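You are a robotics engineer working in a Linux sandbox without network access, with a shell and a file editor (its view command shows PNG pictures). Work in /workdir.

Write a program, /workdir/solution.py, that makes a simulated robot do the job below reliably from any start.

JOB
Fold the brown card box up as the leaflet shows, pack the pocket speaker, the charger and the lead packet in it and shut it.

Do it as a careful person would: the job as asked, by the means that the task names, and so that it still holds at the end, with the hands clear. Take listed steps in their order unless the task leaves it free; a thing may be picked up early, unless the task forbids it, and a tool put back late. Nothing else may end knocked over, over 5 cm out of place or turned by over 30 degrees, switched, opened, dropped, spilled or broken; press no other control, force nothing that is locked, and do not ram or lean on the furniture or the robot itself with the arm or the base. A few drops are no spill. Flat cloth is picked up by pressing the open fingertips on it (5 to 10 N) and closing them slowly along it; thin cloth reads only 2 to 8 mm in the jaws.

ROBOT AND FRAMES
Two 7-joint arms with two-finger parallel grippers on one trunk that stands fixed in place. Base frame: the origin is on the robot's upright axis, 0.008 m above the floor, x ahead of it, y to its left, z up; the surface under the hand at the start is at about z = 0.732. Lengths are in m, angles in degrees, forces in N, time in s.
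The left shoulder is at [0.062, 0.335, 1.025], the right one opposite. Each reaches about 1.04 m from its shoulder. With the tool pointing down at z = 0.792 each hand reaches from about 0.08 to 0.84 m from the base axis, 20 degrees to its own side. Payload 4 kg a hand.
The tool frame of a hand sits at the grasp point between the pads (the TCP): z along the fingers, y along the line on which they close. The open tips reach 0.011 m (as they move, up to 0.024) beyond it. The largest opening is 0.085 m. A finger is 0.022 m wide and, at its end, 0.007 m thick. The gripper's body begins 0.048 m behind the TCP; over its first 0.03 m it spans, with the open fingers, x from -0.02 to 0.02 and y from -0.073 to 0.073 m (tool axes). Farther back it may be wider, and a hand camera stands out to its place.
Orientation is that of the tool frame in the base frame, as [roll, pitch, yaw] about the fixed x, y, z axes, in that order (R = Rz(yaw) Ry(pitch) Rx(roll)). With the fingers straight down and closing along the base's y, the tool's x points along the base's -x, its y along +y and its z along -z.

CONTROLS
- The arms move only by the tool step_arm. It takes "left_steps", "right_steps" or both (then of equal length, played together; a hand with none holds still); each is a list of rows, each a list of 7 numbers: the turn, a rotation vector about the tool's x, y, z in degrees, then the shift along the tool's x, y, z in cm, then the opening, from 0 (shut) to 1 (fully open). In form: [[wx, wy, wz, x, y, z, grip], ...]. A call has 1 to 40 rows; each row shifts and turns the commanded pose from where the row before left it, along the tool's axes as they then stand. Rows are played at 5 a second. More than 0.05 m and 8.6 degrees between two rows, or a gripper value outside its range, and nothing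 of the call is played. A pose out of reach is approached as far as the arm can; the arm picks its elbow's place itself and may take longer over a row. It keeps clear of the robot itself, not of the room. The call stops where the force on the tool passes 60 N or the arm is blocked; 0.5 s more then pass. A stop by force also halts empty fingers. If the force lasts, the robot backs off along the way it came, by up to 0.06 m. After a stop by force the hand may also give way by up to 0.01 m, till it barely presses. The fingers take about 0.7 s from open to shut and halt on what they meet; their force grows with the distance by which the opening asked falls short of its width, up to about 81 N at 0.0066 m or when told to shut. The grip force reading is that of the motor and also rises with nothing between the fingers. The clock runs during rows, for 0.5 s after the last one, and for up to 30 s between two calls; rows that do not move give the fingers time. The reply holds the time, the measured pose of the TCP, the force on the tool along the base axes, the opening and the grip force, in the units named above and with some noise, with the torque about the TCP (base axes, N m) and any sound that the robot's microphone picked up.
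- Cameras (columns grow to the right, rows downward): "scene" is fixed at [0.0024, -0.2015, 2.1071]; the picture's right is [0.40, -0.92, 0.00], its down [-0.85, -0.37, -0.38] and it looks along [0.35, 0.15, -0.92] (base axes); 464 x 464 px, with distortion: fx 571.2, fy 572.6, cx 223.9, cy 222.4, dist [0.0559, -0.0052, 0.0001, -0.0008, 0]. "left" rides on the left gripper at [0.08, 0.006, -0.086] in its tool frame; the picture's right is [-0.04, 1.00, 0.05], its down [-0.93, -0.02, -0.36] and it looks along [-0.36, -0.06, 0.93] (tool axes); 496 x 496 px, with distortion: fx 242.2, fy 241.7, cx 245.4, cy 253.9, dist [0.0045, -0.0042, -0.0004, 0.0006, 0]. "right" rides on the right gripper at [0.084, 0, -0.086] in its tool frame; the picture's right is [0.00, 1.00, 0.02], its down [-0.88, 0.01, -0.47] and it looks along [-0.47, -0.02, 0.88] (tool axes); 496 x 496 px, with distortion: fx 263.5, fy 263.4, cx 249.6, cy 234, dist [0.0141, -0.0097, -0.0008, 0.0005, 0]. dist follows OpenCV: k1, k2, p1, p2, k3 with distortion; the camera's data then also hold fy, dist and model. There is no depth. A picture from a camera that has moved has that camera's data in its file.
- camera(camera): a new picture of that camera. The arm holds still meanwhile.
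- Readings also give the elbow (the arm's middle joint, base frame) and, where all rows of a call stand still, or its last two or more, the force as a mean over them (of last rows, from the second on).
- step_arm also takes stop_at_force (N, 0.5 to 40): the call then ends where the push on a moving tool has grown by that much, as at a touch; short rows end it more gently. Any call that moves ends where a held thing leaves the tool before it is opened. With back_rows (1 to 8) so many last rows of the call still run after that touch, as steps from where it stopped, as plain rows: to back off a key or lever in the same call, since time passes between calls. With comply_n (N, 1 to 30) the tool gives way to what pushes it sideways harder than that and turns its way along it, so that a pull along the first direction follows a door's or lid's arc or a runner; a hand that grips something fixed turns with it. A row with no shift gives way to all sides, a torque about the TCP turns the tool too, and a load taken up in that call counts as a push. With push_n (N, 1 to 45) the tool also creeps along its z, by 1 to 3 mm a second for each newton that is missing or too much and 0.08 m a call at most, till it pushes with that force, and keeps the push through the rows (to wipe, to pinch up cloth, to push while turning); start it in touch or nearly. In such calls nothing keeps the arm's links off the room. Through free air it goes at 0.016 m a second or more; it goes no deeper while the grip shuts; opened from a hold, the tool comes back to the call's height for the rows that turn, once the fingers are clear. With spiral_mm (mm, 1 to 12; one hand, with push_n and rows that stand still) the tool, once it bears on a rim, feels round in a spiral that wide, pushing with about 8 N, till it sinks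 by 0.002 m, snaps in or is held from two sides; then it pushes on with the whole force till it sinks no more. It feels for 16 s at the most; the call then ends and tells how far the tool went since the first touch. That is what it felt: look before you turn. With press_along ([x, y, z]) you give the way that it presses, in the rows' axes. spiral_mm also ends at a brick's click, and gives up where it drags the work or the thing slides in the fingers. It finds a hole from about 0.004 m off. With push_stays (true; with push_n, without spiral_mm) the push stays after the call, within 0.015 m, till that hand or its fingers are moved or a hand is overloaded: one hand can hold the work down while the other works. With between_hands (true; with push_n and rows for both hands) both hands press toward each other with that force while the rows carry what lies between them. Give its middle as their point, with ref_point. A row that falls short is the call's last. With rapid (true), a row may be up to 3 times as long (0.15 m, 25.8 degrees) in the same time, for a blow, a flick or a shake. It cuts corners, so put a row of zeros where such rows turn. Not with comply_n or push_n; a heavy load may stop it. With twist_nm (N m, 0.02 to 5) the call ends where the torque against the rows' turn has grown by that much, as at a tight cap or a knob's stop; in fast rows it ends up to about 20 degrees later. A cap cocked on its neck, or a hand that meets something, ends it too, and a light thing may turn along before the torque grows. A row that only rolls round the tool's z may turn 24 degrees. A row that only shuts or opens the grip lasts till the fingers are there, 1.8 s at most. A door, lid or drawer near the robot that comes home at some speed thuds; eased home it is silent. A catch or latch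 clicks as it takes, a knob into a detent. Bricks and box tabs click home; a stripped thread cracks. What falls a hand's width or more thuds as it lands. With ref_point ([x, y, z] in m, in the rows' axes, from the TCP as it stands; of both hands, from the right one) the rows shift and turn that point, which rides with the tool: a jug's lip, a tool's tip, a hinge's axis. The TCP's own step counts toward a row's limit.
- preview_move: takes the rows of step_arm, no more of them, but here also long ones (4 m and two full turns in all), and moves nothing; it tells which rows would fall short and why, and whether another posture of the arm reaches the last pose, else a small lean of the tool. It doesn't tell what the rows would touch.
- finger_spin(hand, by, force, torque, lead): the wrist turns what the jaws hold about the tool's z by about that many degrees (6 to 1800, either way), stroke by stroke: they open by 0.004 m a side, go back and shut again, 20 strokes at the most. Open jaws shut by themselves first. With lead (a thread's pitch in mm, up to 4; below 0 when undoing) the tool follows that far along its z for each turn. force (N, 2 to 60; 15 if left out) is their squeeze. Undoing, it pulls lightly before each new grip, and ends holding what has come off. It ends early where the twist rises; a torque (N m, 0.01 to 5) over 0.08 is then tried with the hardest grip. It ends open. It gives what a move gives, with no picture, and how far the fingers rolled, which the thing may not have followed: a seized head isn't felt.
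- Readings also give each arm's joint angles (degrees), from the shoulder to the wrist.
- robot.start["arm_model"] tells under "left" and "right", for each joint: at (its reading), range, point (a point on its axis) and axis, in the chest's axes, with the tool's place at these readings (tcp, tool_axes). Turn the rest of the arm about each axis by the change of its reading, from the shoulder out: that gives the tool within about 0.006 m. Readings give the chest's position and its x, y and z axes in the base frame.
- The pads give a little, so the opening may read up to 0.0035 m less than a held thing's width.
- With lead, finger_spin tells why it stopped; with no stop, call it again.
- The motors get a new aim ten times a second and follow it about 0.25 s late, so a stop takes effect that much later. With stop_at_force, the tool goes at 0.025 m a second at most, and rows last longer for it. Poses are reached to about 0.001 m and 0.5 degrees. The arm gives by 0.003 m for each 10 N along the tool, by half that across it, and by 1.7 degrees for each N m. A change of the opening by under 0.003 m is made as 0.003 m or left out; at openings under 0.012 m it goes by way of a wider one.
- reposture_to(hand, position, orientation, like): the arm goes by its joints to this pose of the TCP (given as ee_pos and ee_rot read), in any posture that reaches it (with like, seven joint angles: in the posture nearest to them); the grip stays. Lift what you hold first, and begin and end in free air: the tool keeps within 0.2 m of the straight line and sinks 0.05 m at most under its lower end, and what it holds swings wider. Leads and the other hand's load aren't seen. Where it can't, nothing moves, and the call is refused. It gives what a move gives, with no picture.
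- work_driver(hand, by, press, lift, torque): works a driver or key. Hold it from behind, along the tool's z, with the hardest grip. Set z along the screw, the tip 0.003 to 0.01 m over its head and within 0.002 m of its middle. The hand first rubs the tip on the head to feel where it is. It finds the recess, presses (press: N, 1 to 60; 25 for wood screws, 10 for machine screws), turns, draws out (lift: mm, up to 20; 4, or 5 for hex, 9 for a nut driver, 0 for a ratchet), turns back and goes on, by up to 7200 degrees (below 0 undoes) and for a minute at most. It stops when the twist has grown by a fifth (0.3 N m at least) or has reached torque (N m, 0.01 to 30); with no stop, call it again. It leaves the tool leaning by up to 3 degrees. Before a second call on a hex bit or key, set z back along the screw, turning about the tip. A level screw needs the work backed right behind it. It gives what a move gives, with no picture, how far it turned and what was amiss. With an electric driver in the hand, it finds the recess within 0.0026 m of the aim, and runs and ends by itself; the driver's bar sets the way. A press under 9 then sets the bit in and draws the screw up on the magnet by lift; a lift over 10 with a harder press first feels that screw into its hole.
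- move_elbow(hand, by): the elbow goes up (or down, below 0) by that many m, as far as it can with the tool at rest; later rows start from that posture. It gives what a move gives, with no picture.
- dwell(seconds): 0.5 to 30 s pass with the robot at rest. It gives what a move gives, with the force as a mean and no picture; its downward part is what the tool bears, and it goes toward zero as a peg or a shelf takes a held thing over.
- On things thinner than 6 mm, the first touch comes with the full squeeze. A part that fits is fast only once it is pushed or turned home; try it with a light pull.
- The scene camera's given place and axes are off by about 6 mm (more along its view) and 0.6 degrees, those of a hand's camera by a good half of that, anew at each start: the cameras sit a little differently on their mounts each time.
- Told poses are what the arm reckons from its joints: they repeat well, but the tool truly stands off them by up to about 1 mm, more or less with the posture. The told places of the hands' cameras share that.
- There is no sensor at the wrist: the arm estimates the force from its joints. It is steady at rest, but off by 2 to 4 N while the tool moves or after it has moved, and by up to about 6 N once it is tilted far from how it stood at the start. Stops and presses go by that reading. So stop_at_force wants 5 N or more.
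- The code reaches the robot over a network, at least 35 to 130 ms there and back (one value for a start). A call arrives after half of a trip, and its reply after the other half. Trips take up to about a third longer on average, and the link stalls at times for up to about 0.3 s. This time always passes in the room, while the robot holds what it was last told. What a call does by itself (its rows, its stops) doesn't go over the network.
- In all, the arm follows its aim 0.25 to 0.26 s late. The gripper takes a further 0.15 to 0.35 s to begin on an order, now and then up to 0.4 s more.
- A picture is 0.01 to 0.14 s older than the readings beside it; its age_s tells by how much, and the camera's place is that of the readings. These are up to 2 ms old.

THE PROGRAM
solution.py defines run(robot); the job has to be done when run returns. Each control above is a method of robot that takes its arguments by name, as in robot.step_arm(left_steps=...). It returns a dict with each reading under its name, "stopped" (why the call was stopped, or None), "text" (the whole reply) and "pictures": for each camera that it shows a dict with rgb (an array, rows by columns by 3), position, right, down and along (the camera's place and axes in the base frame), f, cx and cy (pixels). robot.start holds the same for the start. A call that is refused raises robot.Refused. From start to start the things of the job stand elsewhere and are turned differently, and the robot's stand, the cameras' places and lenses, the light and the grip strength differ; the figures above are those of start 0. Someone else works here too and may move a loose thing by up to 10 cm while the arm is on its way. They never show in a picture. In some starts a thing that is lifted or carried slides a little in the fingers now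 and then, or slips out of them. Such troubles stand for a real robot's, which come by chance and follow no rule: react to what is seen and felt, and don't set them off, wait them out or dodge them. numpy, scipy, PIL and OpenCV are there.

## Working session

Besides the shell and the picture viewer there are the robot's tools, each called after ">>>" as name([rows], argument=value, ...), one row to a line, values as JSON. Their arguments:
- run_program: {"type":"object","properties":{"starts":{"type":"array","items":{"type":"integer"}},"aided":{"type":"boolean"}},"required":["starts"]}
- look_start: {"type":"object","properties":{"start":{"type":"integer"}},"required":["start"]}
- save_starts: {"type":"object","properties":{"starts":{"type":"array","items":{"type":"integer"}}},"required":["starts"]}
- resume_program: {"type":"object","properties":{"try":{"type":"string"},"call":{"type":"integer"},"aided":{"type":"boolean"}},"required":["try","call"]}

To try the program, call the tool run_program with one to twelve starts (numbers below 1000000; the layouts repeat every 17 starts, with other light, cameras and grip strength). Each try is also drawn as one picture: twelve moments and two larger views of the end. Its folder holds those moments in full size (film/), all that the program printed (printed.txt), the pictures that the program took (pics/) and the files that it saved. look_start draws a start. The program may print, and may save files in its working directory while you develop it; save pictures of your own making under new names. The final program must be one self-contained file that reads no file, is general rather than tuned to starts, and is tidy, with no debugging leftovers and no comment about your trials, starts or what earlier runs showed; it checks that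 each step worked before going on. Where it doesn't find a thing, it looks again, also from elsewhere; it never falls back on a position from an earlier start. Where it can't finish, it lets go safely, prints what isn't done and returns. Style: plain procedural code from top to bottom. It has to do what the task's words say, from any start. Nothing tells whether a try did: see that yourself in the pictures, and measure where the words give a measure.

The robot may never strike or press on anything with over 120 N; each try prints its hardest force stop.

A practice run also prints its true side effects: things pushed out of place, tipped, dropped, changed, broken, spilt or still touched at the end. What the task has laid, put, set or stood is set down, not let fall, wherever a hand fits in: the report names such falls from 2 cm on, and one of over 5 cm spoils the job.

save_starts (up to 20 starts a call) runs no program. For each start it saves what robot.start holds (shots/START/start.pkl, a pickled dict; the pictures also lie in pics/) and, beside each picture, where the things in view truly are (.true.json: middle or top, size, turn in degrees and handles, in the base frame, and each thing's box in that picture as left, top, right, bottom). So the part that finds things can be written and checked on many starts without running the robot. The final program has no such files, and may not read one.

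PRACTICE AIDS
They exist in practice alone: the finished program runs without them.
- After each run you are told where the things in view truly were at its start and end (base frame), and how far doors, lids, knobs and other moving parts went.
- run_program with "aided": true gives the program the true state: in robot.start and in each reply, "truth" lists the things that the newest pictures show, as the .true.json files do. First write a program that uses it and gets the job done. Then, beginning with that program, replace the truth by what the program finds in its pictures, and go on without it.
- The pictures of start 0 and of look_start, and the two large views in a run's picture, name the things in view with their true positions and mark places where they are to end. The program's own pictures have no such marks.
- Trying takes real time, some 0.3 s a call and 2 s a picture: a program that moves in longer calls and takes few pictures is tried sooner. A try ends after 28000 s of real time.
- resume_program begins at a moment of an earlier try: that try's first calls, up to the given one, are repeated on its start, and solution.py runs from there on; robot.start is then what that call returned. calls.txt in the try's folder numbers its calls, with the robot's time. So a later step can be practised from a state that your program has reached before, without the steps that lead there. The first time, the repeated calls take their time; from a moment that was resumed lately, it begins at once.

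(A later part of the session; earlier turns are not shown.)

View /workdir/tmp/all_scene_0.png

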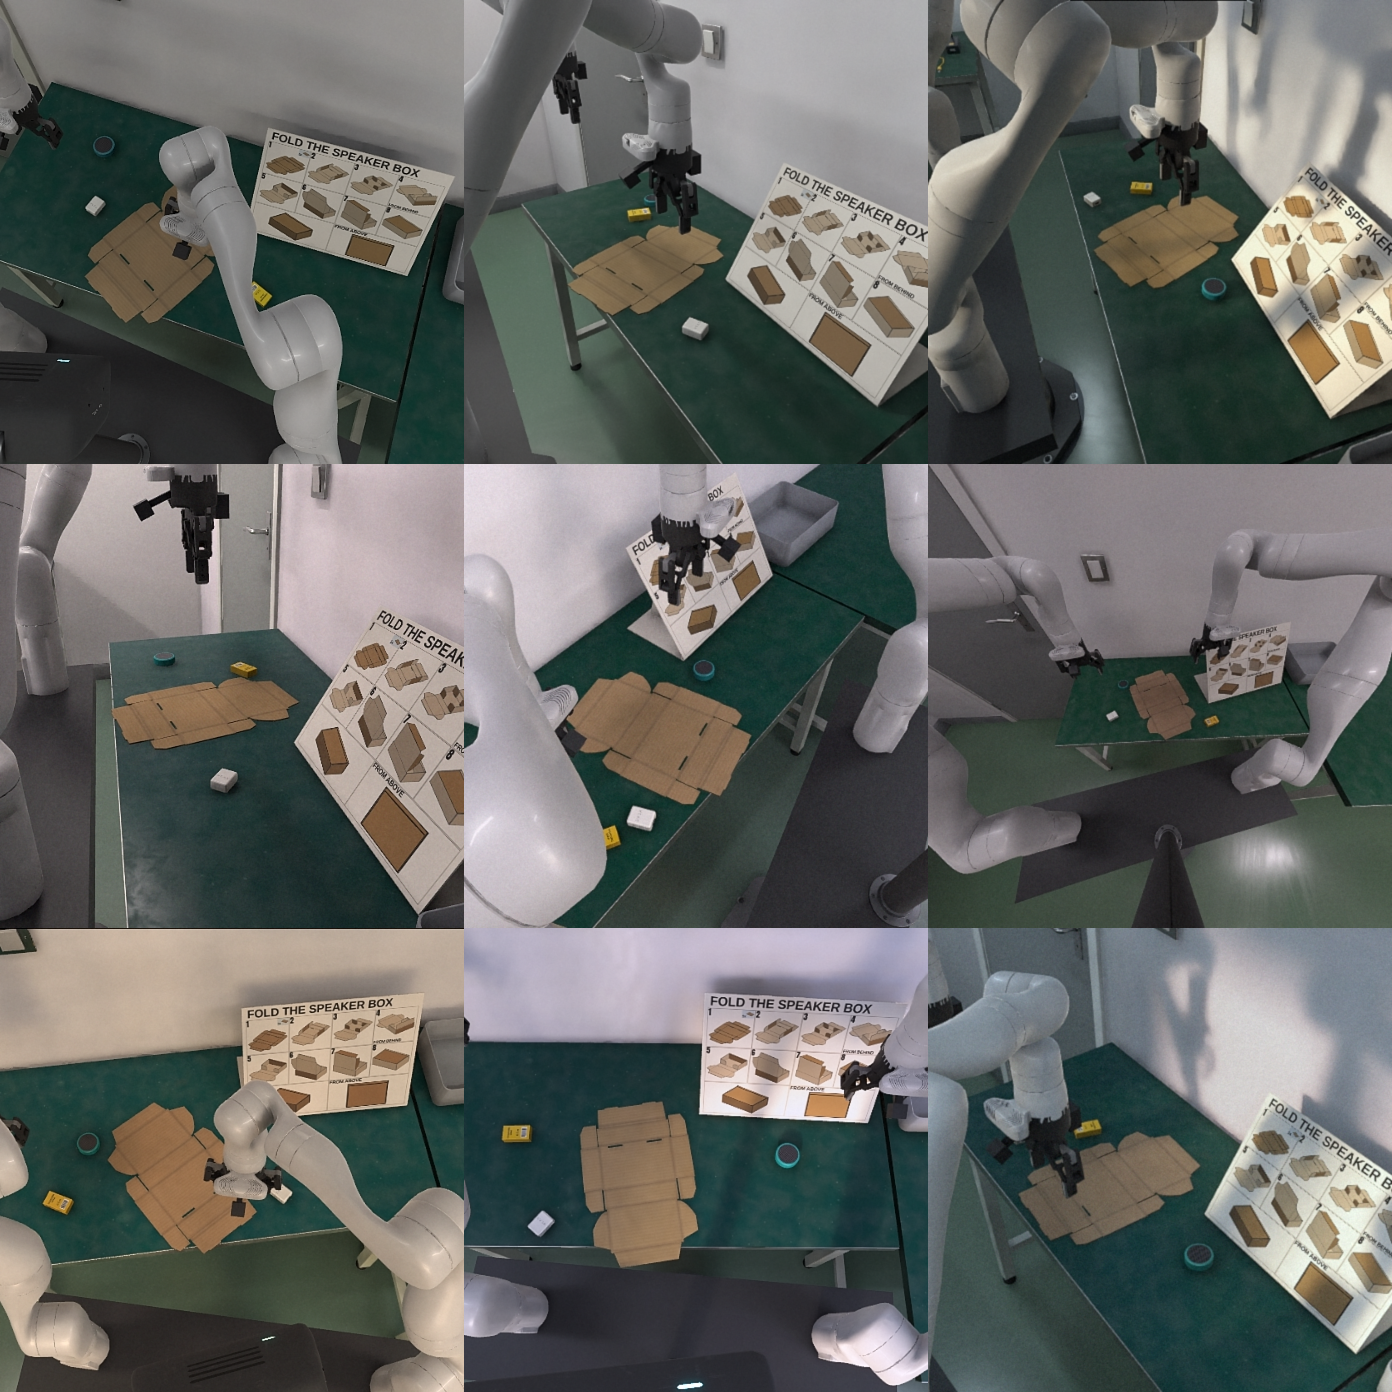

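View /workdir/tmp/all_scene_1.png

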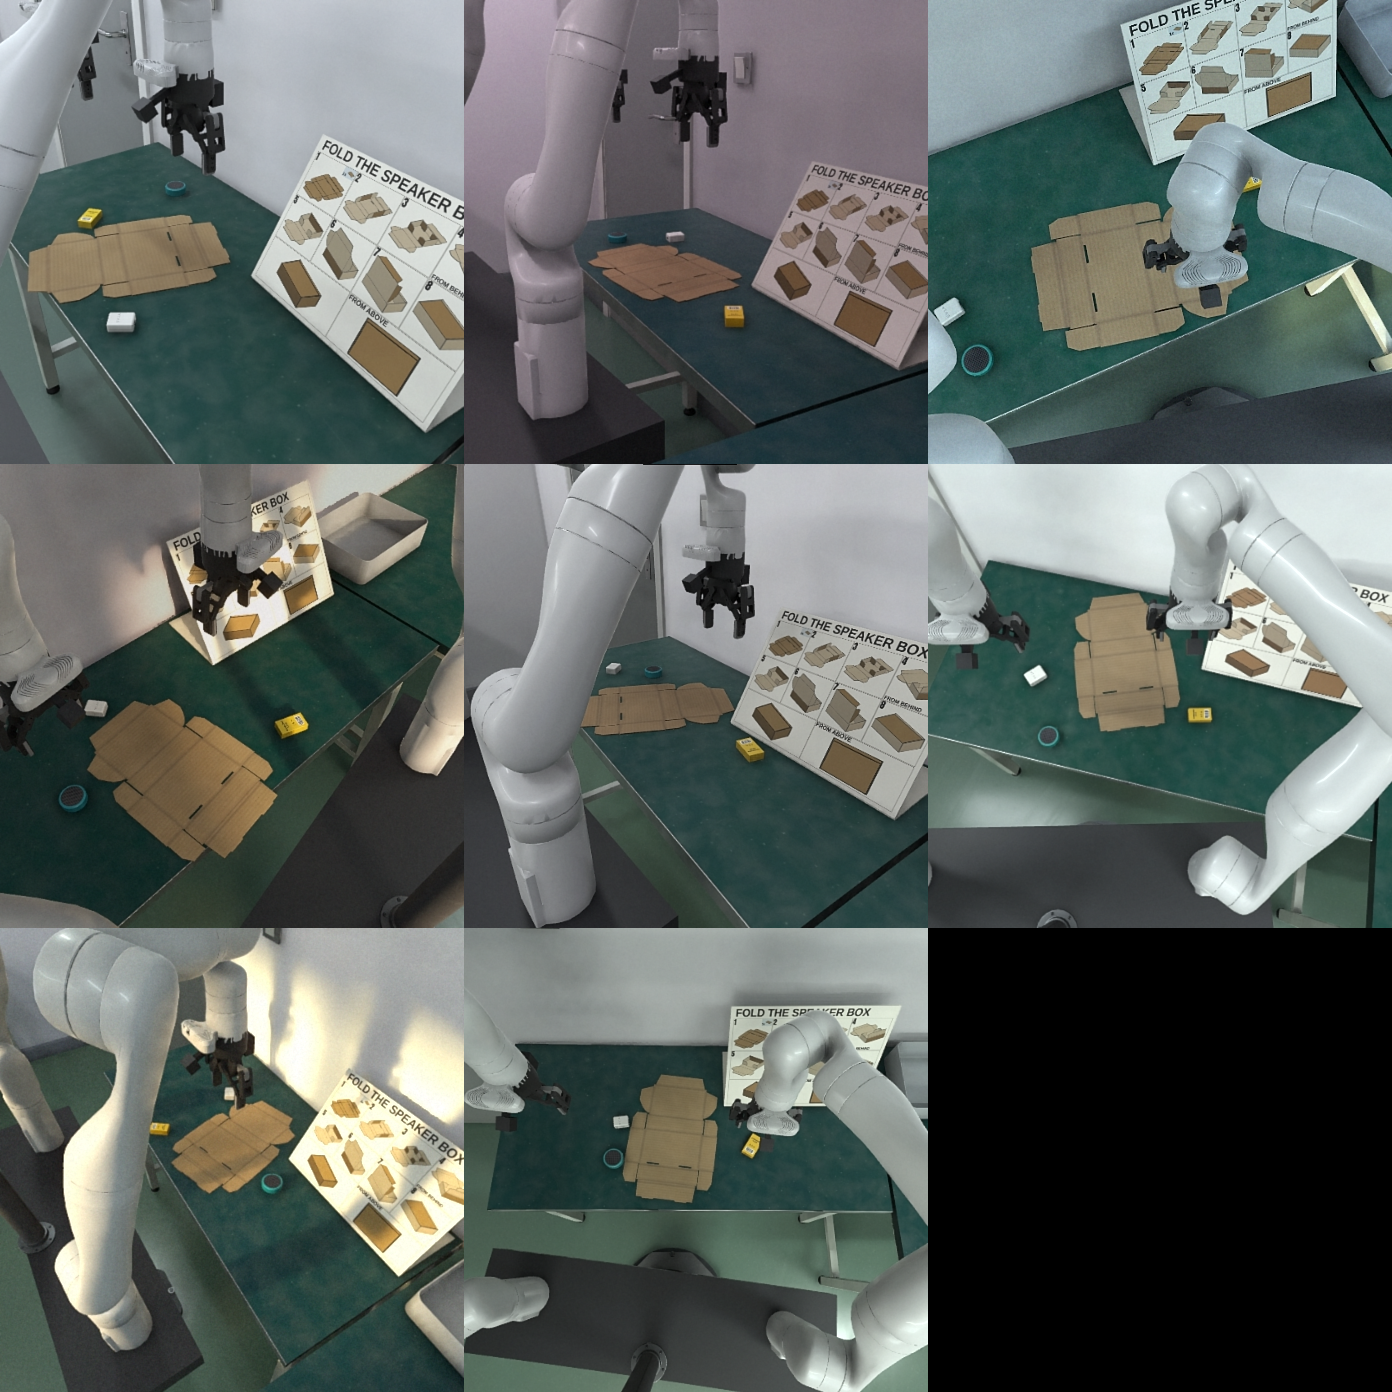

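View /workdir/tmp/leaf.png

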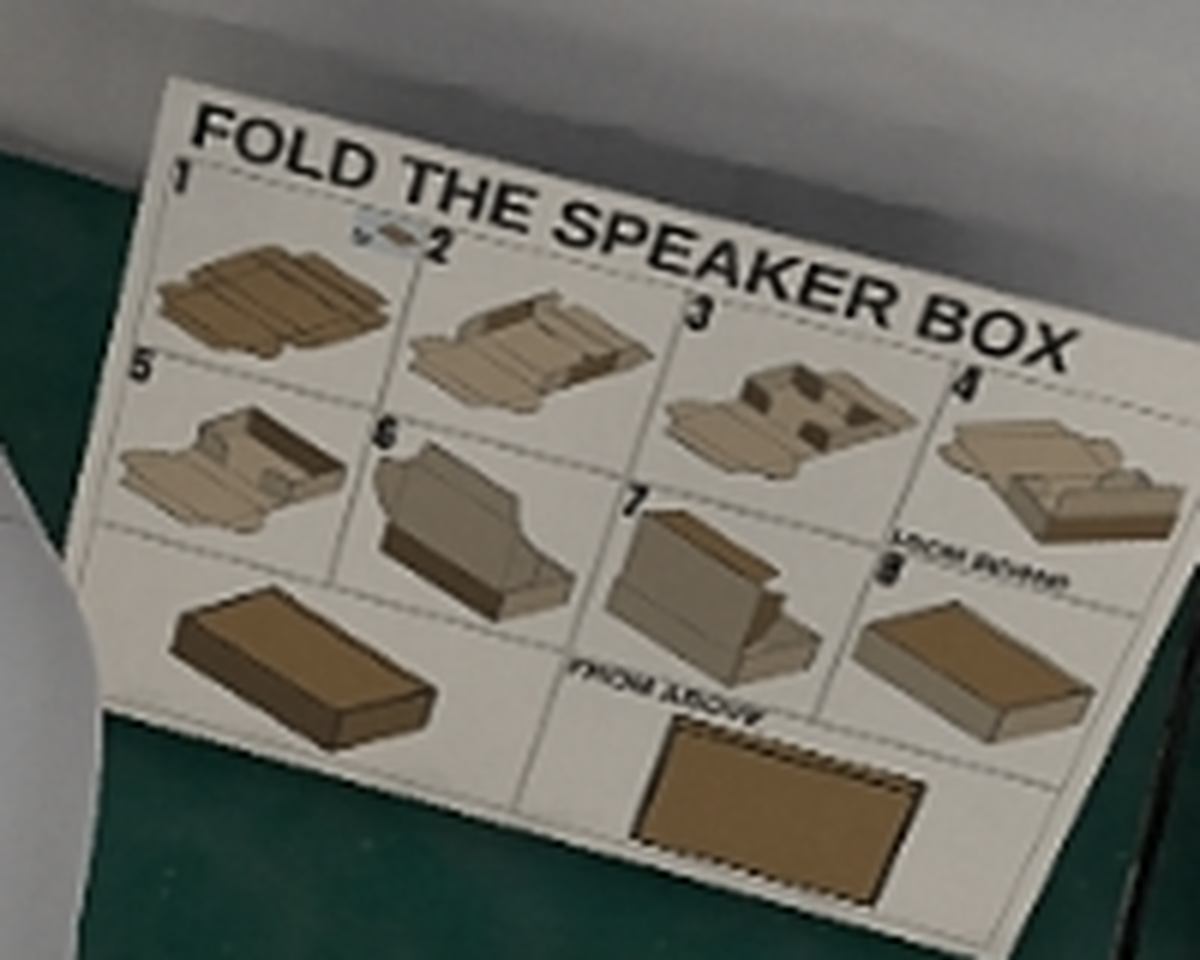

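View /workdir/tmp/blank.png

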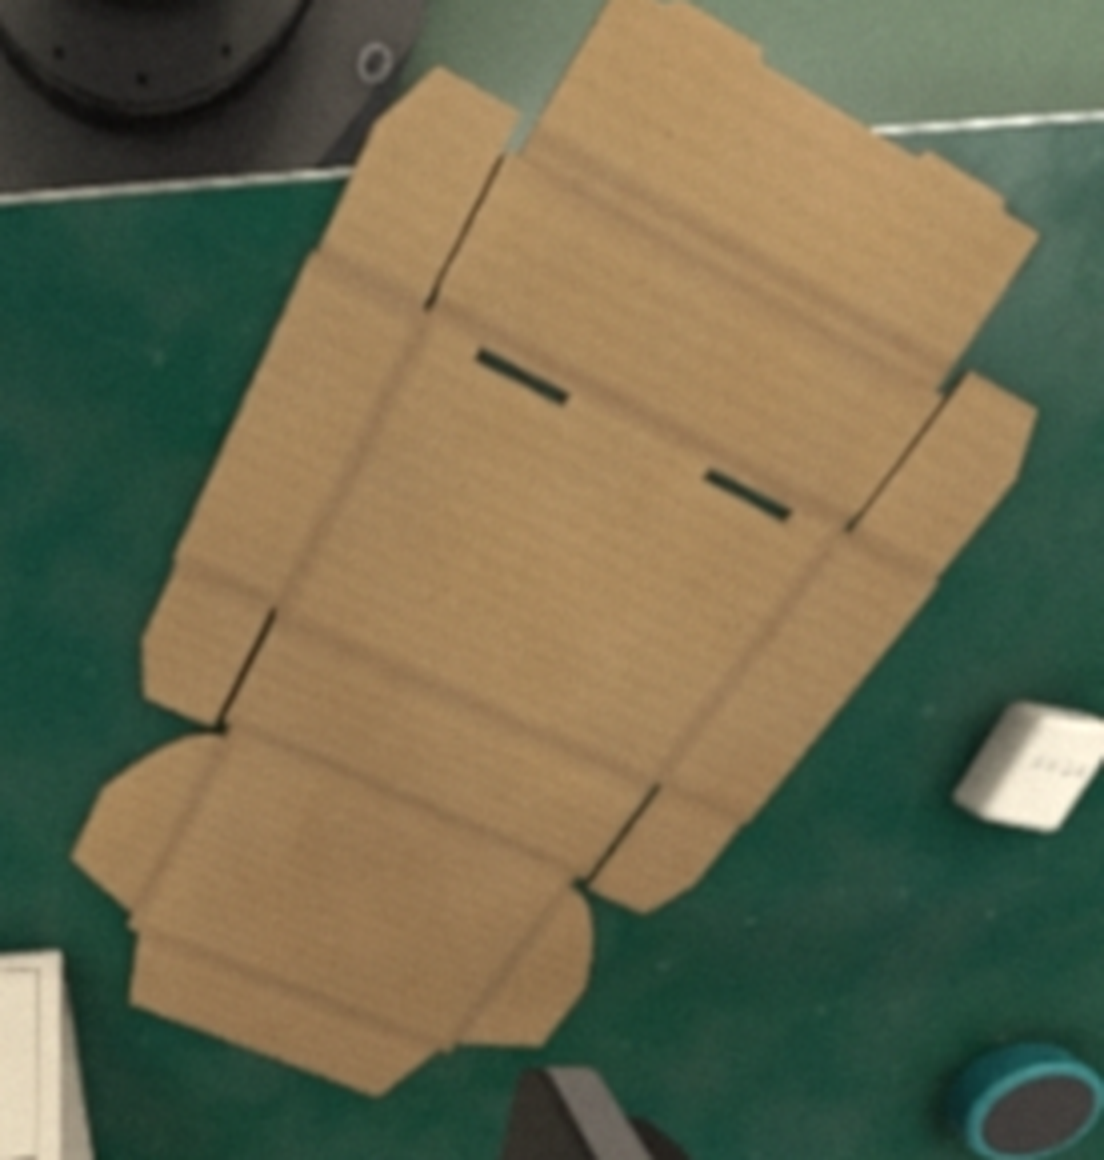

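```bash
cd /workdir && python3 -c "
import json,pickle
import numpy as np
for i in range(17):
    T={}
    for c in ['scene','right','left']:
        for t in json.load(open(f'shots/{i}/pics/000_{c}.true.json'))['things']:
            T[t['name']]=t
    b=T['brown card box']
    print(i,b['centre'],b['size'],b['yaw'],b['foot_top_z'],T['brown card box inside']['size'])
    for n in ['pocket speaker','charger','lead packet']:
        t=T.get(n); 
        if t: print('     ',n,t['centre'],t['size'],t['yaw'],t['tilt'])
    d=pickle.load(open(f'shots/{i}/start.pkl','rb'))
    print('     L',d['left_ee_pos'],d['left_ee_rot'],'R',d['right_ee_pos'],d['right_ee_rot'],d['pictures']['scene']['position'],d['pictures']['scene']['f'])
    if i in(7,):
        for n,t in T.items(): print(t)
"

```

```text
0 [0.373, 0.158, 0.734] [0.173, 0.113, 0.003] -114.0 [0.732, 0.735] [0.146, 0.076]
      pocket speaker [0.613, 0.419, 0.742] [0.058, 0.058, 0.02] 80.0 0
      charger [0.446, 0.357, 0.743] [0.032, 0.044, 0.021] 79.0 0
      lead packet [0.393, -0.126, 0.741] [0.033, 0.058, 0.017] 163.0 0
     L [0.4494, 0.437, 1.0305] [-180.0, 0.0, -180.0] R [0.3761, 0.0054, 1.0579] [179.9, 0.0, -180.0] [ 0.0024 -0.2015  2.1071] 571.2
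1 [0.501, -0.023, 0.75] [0.173, 0.113, 0.003] -72.0 [0.749, 0.752] [0.146, 0.076]
      pocket speaker [0.687, 0.281, 0.759] [0.051, 0.051, 0.02] -144.0 0
      charger [0.509, -0.279, 0.759] [0.034, 0.045, 0.021] -149.0 0
      lead packet [0.613, 0.22, 0.759] [0.036, 0.064, 0.019] 75.0 0
     L [0.4677, 0.2767, 1.0625] [-180.0, 0.1, -179.9] R [0.505, -0.2012, 0.9822] [-180.0, 0.0, 180.0] [ 0.1699 -0.8438  1.3834] 441.2
2 [0.522, -0.073, 0.739] [0.173, 0.113, 0.003] -73.0 [0.737, 0.74] [0.146, 0.076]
      pocket speaker [0.576, -0.282, 0.747] [0.055, 0.055, 0.02] 86.0 0
      charger [0.408, 0.163, 0.747] [0.033, 0.045, 0.02] 19.0 0
      lead packet [0.563, 0.164, 0.746] [0.035, 0.062, 0.018] 63.0 0
     L [0.4162, 0.1955, 1.0738] [-179.9, 0.1, 179.9] R [0.4958, -0.2232, 1.0214] [180.0, 0.1, 180.0] [ 0.2105 -0.8318  1.5033] 419.5
3 [0.368, 0.115, 0.743] [0.173, 0.113, 0.003] -79.0 [0.742, 0.745] [0.146, 0.076]
      pocket speaker [0.352, 0.42, 0.752] [0.057, 0.057, 0.02] 169.0 0
      charger [0.384, -0.169, 0.751] [0.032, 0.043, 0.019] 139.0 0
      lead packet [0.541, 0.297, 0.751] [0.035, 0.062, 0.018] -149.0 0
     L [0.4983, 0.5637, 1.0403] [180.0, 0.1, 179.9] R [0.3758, -0.0175, 1.0734] [-180.0, 0.0, -180.0] [ 0.2343 -0.8612  1.2447] 504.6
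4 [0.455, -0.12, 0.75] [0.173, 0.113, 0.003] -90.0 [0.749, 0.752] [0.146, 0.076]
      pocket speaker [0.477, -0.316, 0.759] [0.051, 0.051, 0.021] 159.0 0
      charger [0.417, 0.074, 0.759] [0.036, 0.048, 0.02] -78.0 0
      lead packet [0.46, 0.143, 0.758] [0.032, 0.057, 0.019] 138.0 0
     L [0.5274, 0.131, 0.9948] [-180.0, 0.0, 180.0] R [0.482, -0.2515, 1.0644] [179.9, 0.1, 179.9] [0.1528 0.3307 1.6024] 456.2
5 [0.541, -0.096, 0.735] [0.173, 0.113, 0.003] 100.0 [0.733, 0.736] [0.146, 0.076]
      pocket speaker [0.643, 0.076, 0.743] [0.056, 0.056, 0.019] 144.0 0
      charger [0.464, 0.148, 0.743] [0.034, 0.046, 0.019] -159.0 0
      lead packet [0.326, -0.302, 0.743] [0.033, 0.058, 0.018] -171.0 0
     L [0.5161, 0.1697, 0.9921] [-180.0, 0.0, -180.0] R [0.4648, -0.2822, 1.0138] [180.0, 0.1, 179.9] [ 0.0145 -0.0161  1.4871] 175.8
6 [0.461, 0.165, 0.738] [0.173, 0.113, 0.003] -43.0 [0.736, 0.739] [0.146, 0.076]
      pocket speaker [0.535, 0.434, 0.746] [0.055, 0.055, 0.019] -28.0 0
      charger [0.47, -0.052, 0.746] [0.034, 0.046, 0.019] -33.0 0
      lead packet [0.375, 0.472, 0.746] [0.034, 0.061, 0.018] -14.0 0
     L [0.4197, 0.5457, 0.9864] [180.0, 0.0, -180.0] R [0.3745, 0.0372, 1.0077] [180.0, 0.0, 179.9] [-0.0421  0.0175  2.1028] 602.5
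7 [0.416, 0.137, 0.734] [0.173, 0.113, 0.003] 104.0 [0.732, 0.735] [0.146, 0.076]
      pocket speaker [0.462, -0.221, 0.743] [0.058, 0.058, 0.021] 131.0 0
      charger [0.247, 0.335, 0.742] [0.037, 0.05, 0.02] -124.0 0
      lead packet [0.462, 0.435, 0.741] [0.036, 0.064, 0.018] 6.0 0
     L [0.5497, 0.5139, 0.9979] [-180.0, 0.0, 180.0] R [0.4992, -0.3352, 0.9978] [180.0, 0.1, -180.0] [ 0.0566 -0.0308  1.7843] 462.2
{'name': 'brown card box', 'centre': [0.416, 0.137, 0.734], 'size': [0.173, 0.113, 0.003], 'yaw': 104.0, 'tilt': 0, 'foot_top_z': [0.732, 0.735], 'box': [-23, 58, -8, 89]}
{'name': 'pocket speaker', 'centre': [0.462, -0.221, 0.743], 'size': [0.058, 0.058, 0.021], 'yaw': 131.0, 'tilt': 0, 'foot_top_z': [0.732, 0.754]}
{'name': 'brown card box inside', 'top': [0.414, 0.136, 0.735], 'size': [0.146, 0.076], 'yaw': 104.0}
{'name': 'charger', 'centre': [0.247, 0.335, 0.742], 'size': [0.037, 0.05, 0.02], 'yaw': -124.0, 'tilt': 0, 'foot_top_z': [0.732, 0.752]}
{'name': 'lead packet', 'centre': [0.462, 0.435, 0.741], 'size': [0.036, 0.064, 0.018], 'yaw': 6.0, 'tilt': 0, 'foot_top_z': [0.732, 0.75], 'box': [138, 93, 203, 132]}
{'name': 'leaflet', 'centre': [0.658, -0.208, 0.865], 'size': [0.42, 0.193, 0.265], 'yaw': -88.0, 'tilt': 0, 'foot_top_z': [0.732, 0.998]}
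{'name': 'brown card box right front ear', 'centre': [0.469, 0.262, 0.734], 'handles': [[0.491, 0.263, 0.734]], 'moves': 'turns', 'axis': [0.24, -0.97, 0.0], 'pivot': [0.441, 0.256, 0.734], 'now': -0.0, 'shut_open': [90.0, 0.0], 'box': [-9, 76, 42, 139]}
{'name': 'brown card box right side', 'centre': [0.389, 0.243, 0.734], 'moves': 'turns', 'axis': [0.97, 0.24, 0.0], 'pivot': [0.395, 0.221, 0.734], 'now': 0.0, 'shut_open': [90.0, 0.0], 'box': [-23, -15, 29, 84]}
{'name': 'wash basket', 'centre': [0.667, -0.64, 0.772], 'size': [0.298, 0.204, 0.08], 'yaw': -85.0, 'tilt': 0, 'foot_top_z': [0.732, 0.812]}
{'name': 'brown card box inner wall', 'centre': [0.542, 0.168, 0.734], 'handles': [[0.556, 0.171, 0.734]], 'moves': 'turns', 'axis': [0.24, -0.97, 0.0], 'pivot': [0.521, 0.163, 0.734], 'now': -0.0, 'shut_open': [90.0, 0.0], 'box': [-23, 136, 25, 183]}
{'name': 'brown card box wall top', 'centre': [0.518, 0.162, 0.734], 'moves': 'turns', 'axis': [0.24, -0.97, 0.0], 'pivot': [0.514, 0.161, 0.734], 'now': -0.0, 'shut_open': [90.0, 0.0], 'box': [-23, 131, 11, 143]}
{'name': 'brown card box front wall', 'centre': [0.492, 0.156, 0.734], 'moves': 'turns', 'axis': [0.24, -0.97, 0.0], 'pivot': [0.47, 0.15, 0.734], 'now': -0.0, 'shut_open': [90.0, 0.0], 'box': [-23, 86, 13, 136]}
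8 [0.632, 0.033, 0.747] [0.173, 0.113, 0.003] -98.0 [0.746, 0.749] [0.146, 0.076]
      pocket speaker [0.669, -0.266, 0.757] [0.058, 0.058, 0.021] 41.0 0
      charger [0.6, 0.292, 0.755] [0.032, 0.044, 0.019] -102.0 0
      lead packet [0.738, 0.21, 0.754] [0.036, 0.063, 0.017] -112.0 0
     L [0.4658, 0.2811, 1.0382] [180.0, 0.0, 180.0] R [0.4313, -0.1595, 1.0588] [180.0, 0.0, 180.0] [ 0.0683 -0.8452  1.7829] 651.6
9 [0.514, 0.035, 0.751] [0.173, 0.113, 0.003] 69.0 [0.75, 0.753] [0.146, 0.076]
      pocket speaker [0.702, 0.226, 0.76] [0.051, 0.051, 0.02] 81.0 0
      charger [0.362, -0.129, 0.759] [0.034, 0.046, 0.019] 53.0 0
      lead packet [0.47, 0.225, 0.759] [0.032, 0.056, 0.017] -51.0 0
     L [0.4898, 0.235, 1.0514] [-180.0, 0.0, -179.9] R [0.5321, -0.1123, 1.0146] [179.9, 0.0, 179.9] [ 0.0845 -0.7965  1.3952] 529.7
10 [0.487, 0.029, 0.744] [0.173, 0.113, 0.003] 1.0 [0.742, 0.745] [0.146, 0.076]
      pocket speaker [0.512, 0.335, 0.752] [0.05, 0.05, 0.019] -23.0 0
      charger [0.645, 0.251, 0.752] [0.033, 0.044, 0.02] -104.0 0
      lead packet [0.448, -0.256, 0.751] [0.034, 0.06, 0.018] 144.0 0
     L [0.5101, 0.3656, 1.0728] [-180.0, 0.2, 179.9] R [0.4333, -0.154, 1.0768] [-180.0, 0.0, 180.0] [-0.2305 -1.0963  1.2253] 614.7
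11 [0.436, 0.179, 0.733] [0.173, 0.113, 0.003] -179.0 [0.731, 0.734] [0.146, 0.076]
      pocket speaker [0.32, 0.449, 0.741] [0.054, 0.054, 0.019] 99.0 0
      charger [0.416, 0.492, 0.742] [0.033, 0.045, 0.021] 25.0 0
      lead packet [0.571, -0.105, 0.741] [0.032, 0.057, 0.019] 8.0 0
     L [0.4598, 0.5514, 1.0602] [180.0, 0.0, -179.9] R [0.3707, 0.062, 0.9702] [179.9, 0.0, -180.0] [0.138  0.1697 1.8282] 596.7
12 [0.401, 0.016, 0.75] [0.173, 0.113, 0.003] -92.0 [0.748, 0.751] [0.146, 0.076]
      pocket speaker [0.557, 0.189, 0.759] [0.05, 0.05, 0.02] 122.0 0
      charger [0.687, 0.013, 0.759] [0.032, 0.043, 0.021] 120.0 0
      lead packet [0.315, -0.213, 0.758] [0.036, 0.063, 0.018] -29.0 0
     L [0.5141, 0.1763, 1.0243] [-179.8, -0.1, -179.8] R [0.4361, -0.1461, 1.0618] [180.0, -0.1, 180.0] [0.0527 0.3354 1.6172] 474.8
13 [0.452, 0.083, 0.735] [0.173, 0.113, 0.003] -120.0 [0.734, 0.737] [0.146, 0.076]
      pocket speaker [0.598, 0.235, 0.744] [0.053, 0.053, 0.022] 71.0 0
      charger [0.517, 0.339, 0.744] [0.033, 0.045, 0.021] 125.0 0
      lead packet [0.518, -0.254, 0.743] [0.035, 0.062, 0.018] 162.0 0
     L [0.5262, 0.3182, 0.9946] [-180.0, 0.0, 179.9] R [0.5199, -0.1576, 0.9944] [180.0, 0.0, 180.0] [-0.0445 -0.7554  1.2496] 411.9
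14 [0.548, -0.146, 0.742] [0.173, 0.113, 0.003] -83.0 [0.74, 0.743] [0.146, 0.076]
      pocket speaker [0.374, 0.043, 0.75] [0.05, 0.05, 0.02] 81.0 0
      charger [0.539, 0.088, 0.75] [0.036, 0.048, 0.02] 34.0 0
      lead packet [0.424, -0.332, 0.749] [0.032, 0.057, 0.017] 0.0 0
     L [0.4529, 0.0789, 1.0683] [180.0, 0.0, -180.0] R [0.47, -0.2726, 1.0715] [179.9, 0.0, 180.0] [ 0.0647 -0.1961  1.7634] 423.8
15 [0.506, -0.006, 0.75] [0.173, 0.113, 0.003] -76.0 [0.749, 0.752] [0.146, 0.076]
      pocket speaker [0.539, -0.192, 0.759] [0.057, 0.057, 0.021] 73.0 0
      charger [0.648, 0.201, 0.759] [0.034, 0.046, 0.019] 144.0 0
      lead packet [0.37, 0.175, 0.758] [0.032, 0.056, 0.019] -130.0 0
     L [0.4584, 0.292, 1.0404] [179.9, 0.0, -179.9] R [0.4421, -0.1242, 1.0757] [-180.0, 0.0, -179.9] [ 0.1137 -0.6548  1.5667] 370.4
16 [0.505, 0.029, 0.738] [0.173, 0.113, 0.003] -89.0 [0.737, 0.74] [0.146, 0.076]
      pocket speaker [0.451, 0.19, 0.747] [0.057, 0.057, 0.02] -172.0 0
      charger [0.567, 0.191, 0.747] [0.032, 0.043, 0.02] 15.0 0
      lead packet [0.544, -0.208, 0.745] [0.036, 0.064, 0.018] -114.0 0
     L [0.4663, 0.2785, 1.0539] [-180.0, 0.0, 179.9] R [0.5092, -0.1886, 0.9945] [-180.0, -0.1, -180.0] [ 0.207  -0.0795  1.7411] 351.6
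```

View /workdir/tmp/all_right_0.png

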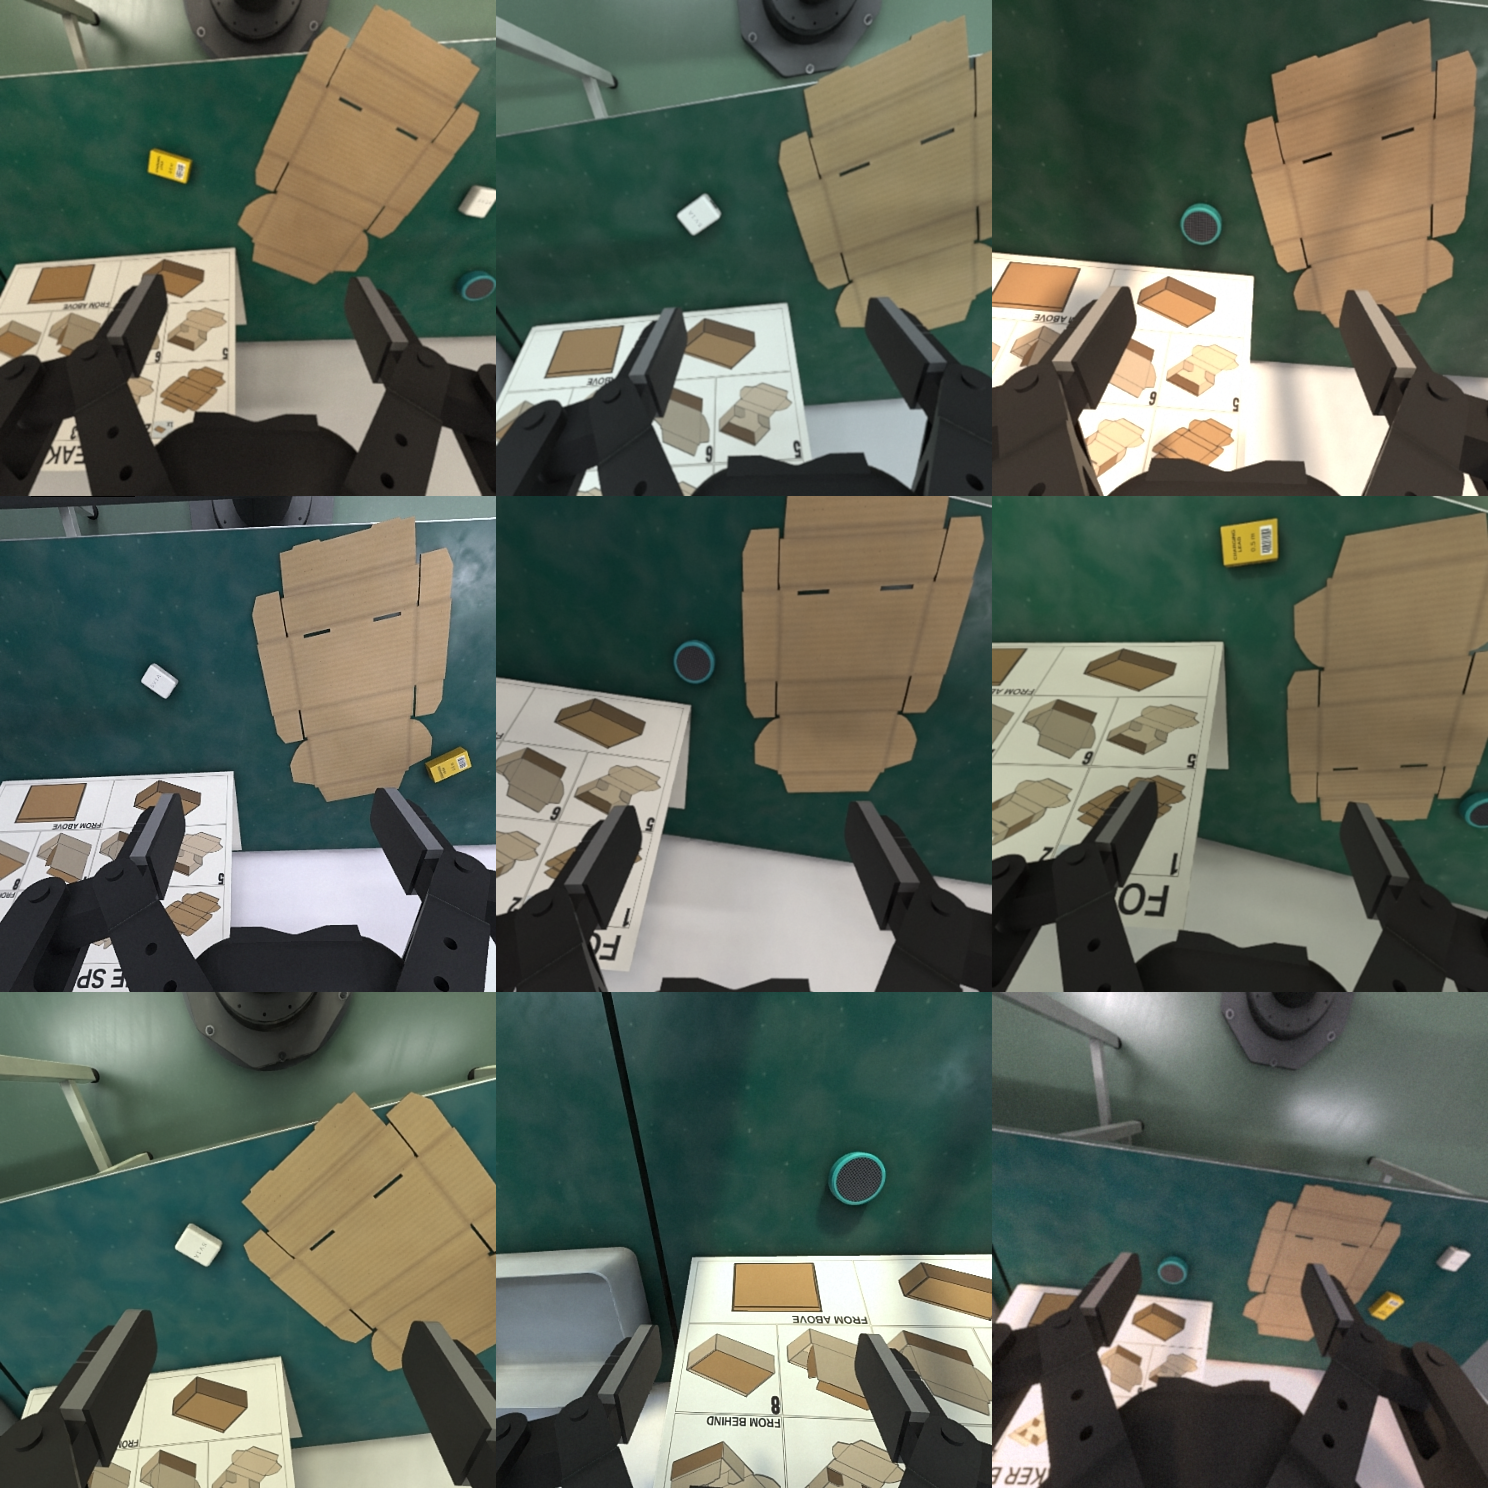

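```bash
cd /workdir && cat > geo.py <<'EOF'
import json,pickle
import numpy as np
from collections import defaultdict
def truth(i):
    T={}
    for c in ['scene','right','left']:
        for t in json.load(open(f'shots/{i}/pics/000_{c}.true.json'))['things']:
            T[t['name']]=t
    return T
def boxpose(T):
    b=T['brown card box']; c=np.array(b['centre']); yaw=np.radians(b['yaw'])
    # refine yaw by centreline parts
    num=0;den=0
    R=np.array([[np.cos(yaw),-np.sin(yaw)],[np.sin(yaw),np.cos(yaw)]])
    P=[]
    for n in ['back wall','lid','lid flap','front wall','wall top','inner wall']:
        t=T.get('brown card box '+n)
        if t:
            for k in ('centre','pivot'): P.append(R.T@(np.array(t[k])-c)[:2])
    P.append(np.zeros(2));P=np.array(P)
    a,b0=np.polyfit(P[:,1],P[:,0],1)
    c=c.copy(); c[:2]+=R@np.array([b0,0])
    return c,yaw-np.arctan(a)
if __name__=='__main__':
    D=defaultdict(list)
    for i in range(17):
        T=truth(i); c,yaw=boxpose(T)
        R=np.array([[np.cos(yaw),-np.sin(yaw),0],[np.sin(yaw),np.cos(yaw),0],[0,0,1]])
        for n,t in T.items():
            if n.startswith('brown card box '):
                for k in ('centre','pivot','top'):
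                    if k in t: D[n,k].append(R.T@(np.array(t[k])-c))
                if 'handles' in t: D[n,'h'].append(R.T@(np.array(t['handles'][0])-c))
                if 'axis' in t: D[n,'ax'].append(R.T@np.array(t['axis'])/1000)
        print(i,np.degrees(yaw).round(1),[ (n,t['centre'],t['size'],t.get('yaw')) for n,t in T.items() if not n.startswith('brown') and n not in('charger','lead packet','pocket speaker')])
    for k in sorted(D): print(k,(np.mean(D[k],0)*1000).round(1),(np.std(D[k],0)*1000).round(1),len(D[k]))
EOF
python3 geo.py
```

```text
0 -113.6 []
1 -72.2 [('leaflet', [0.766, -0.371, 0.882], [0.42, 0.193, 0.265], -87.0)]
2 -72.8 [('leaflet', [0.743, -0.426, 0.87], [0.42, 0.193, 0.265], -95.0)]
3 -78.9 []
4 -90.0 []
5 99.9 [('leaflet', [0.539, -0.53, 0.866], [0.42, 0.193, 0.265], -86.0)]
6 -43.4 []
7 103.9 [('leaflet', [0.658, -0.208, 0.865], [0.42, 0.193, 0.265], -88.0), ('wash basket', [0.667, -0.64, 0.772], [0.298, 0.204, 0.08], -85.0)]
8 -97.4 []
9 68.4 []
10 0.9 [('leaflet', [0.662, -0.358, 0.875], [0.42, 0.193, 0.265], -96.0)]
11 -178.8 []
12 -92.0 []
13 -120.1 [('leaflet', [0.663, -0.348, 0.866], [0.42, 0.193, 0.265], -92.0)]
14 -83.3 [('leaflet', [0.589, -0.573, 0.873], [0.42, 0.193, 0.265], -106.0)]
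15 -75.7 []
16 -89.4 [('leaflet', [0.786, -0.306, 0.869], [0.42, 0.193, 0.265], -82.0)]
('brown card box back wall', 'ax') [1. 0. 0.] [0. 0. 0.] 14
('brown card box back wall', 'centre') [-0.  79.1  0. ] [0.3 0.3 0. ] 14
('brown card box back wall', 'pivot') [-0.  56.5  0. ] [0.3 0.4 0. ] 14
('brown card box front wall', 'ax') [-1. -0.  0.] [0. 0. 0.] 15
('brown card box front wall', 'centre') [  0.1 -79.3   0. ] [0.3 0.4 0. ] 15
('brown card box front wall', 'pivot') [ -0.1 -56.7   0. ] [0.2 0.5 0. ] 15
('brown card box inner wall', 'ax') [-1. -0.  0.] [0. 0. 0.] 11
('brown card box inner wall', 'centre') [-1.000e-01 -1.306e+02  0.000e+00] [0.2 0.4 0. ] 11
('brown card box inner wall', 'h') [   0.  -144.8    0. ] [0.4 0.4 0. ] 11
('brown card box inner wall', 'pivot') [   0.  -108.4    0. ] [0.2 0.4 0. ] 11
('brown card box inside', 'top') [-0.   1.7  1.5] [0.3 0.5 0.5] 17
('brown card box left back ear', 'ax') [1. 0. 0.] [0. 0. 0.] 12
('brown card box left back ear', 'centre') [-109.1   78.4    0. ] [0.4 0.2 0. ] 12
('brown card box left back ear', 'h') [-99.9  97.6   0. ] [0.2 0.4 0. ] 12
('brown card box left back ear', 'pivot') [-109.8   53.1    0. ] [0.4 0.4 0. ] 12
('brown card box left front ear', 'ax') [-1. -0.  0.] [0. 0. 0.] 14
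('brown card box left front ear', 'centre') [-109.  -82.    0.] [0.3 0.4 0. ] 14
('brown card box left front ear', 'h') [ -99.8 -104.1    0. ] [0.2 0.4 0. ] 14
('brown card box left front ear', 'pivot') [-109.7  -53.4    0. ] [0.3 0.5 0. ] 14
('brown card box left lid wing', 'ax') [-0.  1.  0.] [0. 0. 0.] 8
('brown card box left lid wing', 'centre') [-98.3 155.5   0. ] [0.4 0.5 0. ] 8
('brown card box left lid wing', 'h') [-111.4  166.     0. ] [0.3 0.3 0. ] 8
('brown card box left lid wing', 'pivot') [-81.9 153.    0. ] [0.3 0.4 0. ] 8
('brown card box left side', 'ax') [0. 1. 0.] [0. 0. 0.] 15
('brown card box left side', 'centre') [-1.092e+02 -1.000e-01  0.000e+00] [0.3 0.4 0. ] 15
('brown card box left side', 'pivot') [-86.4  -0.2   0. ] [0.4 0.4 0. ] 15
('brown card box lid', 'ax') [1. 0. 0.] [0. 0. 0.] 9
('brown card box lid', 'centre') [1.000e-01 1.531e+02 0.000e+00] [0.2 0.3 0. ] 9
('brown card box lid', 'pivot') [-1.000e-01  1.016e+02  0.000e+00] [0.2 0.4 0. ] 9
('brown card box lid flap', 'ax') [1. 0. 0.] [0. 0. 0.] 6
('brown card box lid flap', 'centre') [-1.000e-01  2.227e+02  0.000e+00] [0.2 0.4 0. ] 6
('brown card box lid flap', 'h') [  0.  233.7   0. ] [0.3 0.4 0. ] 6
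('brown card box lid flap', 'pivot') [2.000e-01 2.047e+02 0.000e+00] [0.2 0.4 0. ] 6
('brown card box right back ear', 'ax') [1. 0. 0.] [0. 0. 0.] 15
('brown card box right back ear', 'centre') [109.   78.6   0. ] [0.4 0.3 0. ] 15
('brown card box right back ear', 'h') [104.8  97.6   0. ] [0.4 0.3 0. ] 15
('brown card box right back ear', 'pivot') [109.7  53.    0. ] [0.3 0.3 0. ] 15
('brown card box right front ear', 'ax') [-1. -0.  0.] [0. 0. 0.] 15
('brown card box right front ear', 'centre') [109.  -81.9   0. ] [0.3 0.4 0. ] 15
('brown card box right front ear', 'h') [ 104.9 -104.     0. ] [0.3 0.4 0. ] 15
('brown card box right front ear', 'pivot') [109.8 -53.4   0. ] [0.3 0.4 0. ] 15
('brown card box right lid wing', 'ax') [ 0. -1.  0.] [0. 0. 0.] 11
('brown card box right lid wing', 'centre') [ 98.  155.5   0. ] [0.4 0.4 0. ] 11
('brown card box right lid wing', 'h') [110.8 166.1   0. ] [0.4 0.3 0. ] 11
('brown card box right lid wing', 'pivot') [ 81.9 153.1   0. ] [0.3 0.3 0. ] 11
('brown card box right side', 'ax') [ 0. -1.  0.] [0. 0. 0.] 16
('brown card box right side', 'centre') [1.092e+02 1.000e-01 0.000e+00] [0.3 0.3 0. ] 16
('brown card box right side', 'pivot') [86.6 -0.1  0. ] [0.3 0.4 0. ] 16
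('brown card box wall top', 'ax') [-1. -0.  0.] [0. 0. 0.] 11
('brown card box wall top', 'centre') [ 1.000e-01 -1.052e+02  0.000e+00] [0.2 0.3 0. ] 11
('brown card box wall top', 'pivot') [  -0.  -101.9    0. ] [0.2 0.4 0. ] 11
```

```bash
cd /workdir && mkdir -p dev && cat > dev/lib0.py <<'EOF'
import numpy as np, time
from scipy.spatial.transform import Rotation as Rot
S={}
def note(r):
    for k,v in r.items():
        if k!='pictures': S[k]=v
    return r
def pose(h):
    return np.array(S[h+'_ee_pos']), Rot.from_euler('xyz',S[h+'_ee_rot'],degrees=True).as_matrix()
def rows_to(p0,R0,p1,R1,g,step=0.04,ang=8,n=None):
    rv=Rot.from_matrix(R0.T@R1).as_rotvec()
    if n is None: n=int(max(1,np.ceil(np.linalg.norm(p1-p0)/step),np.ceil(np.degrees(np.linalg.norm(rv))/ang)))
    rows=[];R=R0
    for i in range(n):
        rows.append([*np.degrees(rv/n),*(R.T@(p1-p0)/n*100),g]); R=R@Rot.from_rotvec(rv/n).as_matrix()
    return [[float(x) for x in r] for r in rows]
def go(robot,h,p,R,g,step=0.04,**kw):
    p0,R0=pose(h)
    rows=rows_to(p0,R0,np.array(p,float),R,g,step)
    for i in range(0,len(rows),40):
        r=note(robot.step_arm(**{h+'_steps':rows[i:i+40]},**kw))
        if r['stopped']: print('stopped',r['stopped']); break
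    return r
def Rz(a): return Rot.from_euler('z',a,degrees=True).as_matrix()
def Ry(a): return Rot.from_euler('y',a,degrees=True).as_matrix()
def Rx(a): return Rot.from_euler('x',a,degrees=True).as_matrix()
DOWN=np.diag([-1.,1,-1])
EOF
cat dev/lib0.py > solution.py; cat >> solution.py <<'EOF'
def run(robot):
    note(robot.start)
    print([a for a in dir(robot) if not a.startswith('_')])
    t=time.time()
    r=go(robot,'right',[0.62,-0.20,1.07],Ry(-50)@DOWN,1)
    print(r['text'],r.keys(),list(r['pictures'].keys()),time.time()-t)
    r=robot.camera(camera='right'); print(r['text'],r.keys(),time.time()-t)
    r=go(robot,'right',[0.65,-0.40,1.07],Ry(-50)@DOWN,1)
    robot.camera(camera='right')
    r=go(robot,'right',[0.72,-0.42,1.06],Ry(-50)@DOWN,1)
    robot.camera(camera='right')
    r=go(robot,'right',[0.70,-0.22,1.06],Ry(-50)@DOWN,1)
    robot.camera(camera='right')
    r=go(robot,'right',[0.50,-0.22,1.06],DOWN,1)
    r=go(robot,'left',[0.50,0.45,1.06],DOWN,1)
    r=go(robot,'right',[0.62,0.03,0.98],DOWN,1)
    robot.camera(camera='right')
    r=go(robot,'right',[0.52,0.03,0.88],DOWN,1)
    robot.camera(camera='right')
    r=go(robot,'right',[0.68,0.03,0.88],DOWN,1)
    robot.camera(camera='right')
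    r=go(robot,'right',[0.505,0.03,0.80],DOWN,0)
    robot.camera(camera='right')
    print(r['text'])
    r=go(robot,'right',[0.505,0.03,0.74],DOWN,0,step=0.003,stop_at_force=6)
    print(r['text'])
    r=note(robot.dwell(seconds=1)); print(r['text'])
    r=note(robot.step_arm(right_steps=[[0,0,0,0,0,0,0]]*3)); print(r['text'])
    r=note(robot.step_arm(right_steps=[[0,0,0,0,0,0,0]]*3)); print(r['text'])
    for i in range(5):
        r=note(robot.step_arm(right_steps=[[0,0,0,0,0,-0.1,0]]+[[0,0,0,0,0,0,0]]*3)); print(r['right_ee_pos'],r['right_force'])
    robot.camera(camera='right')
    robot.camera(camera='scene')
    print(r.get('truth'))
EOF
```

```text
(no output)
```

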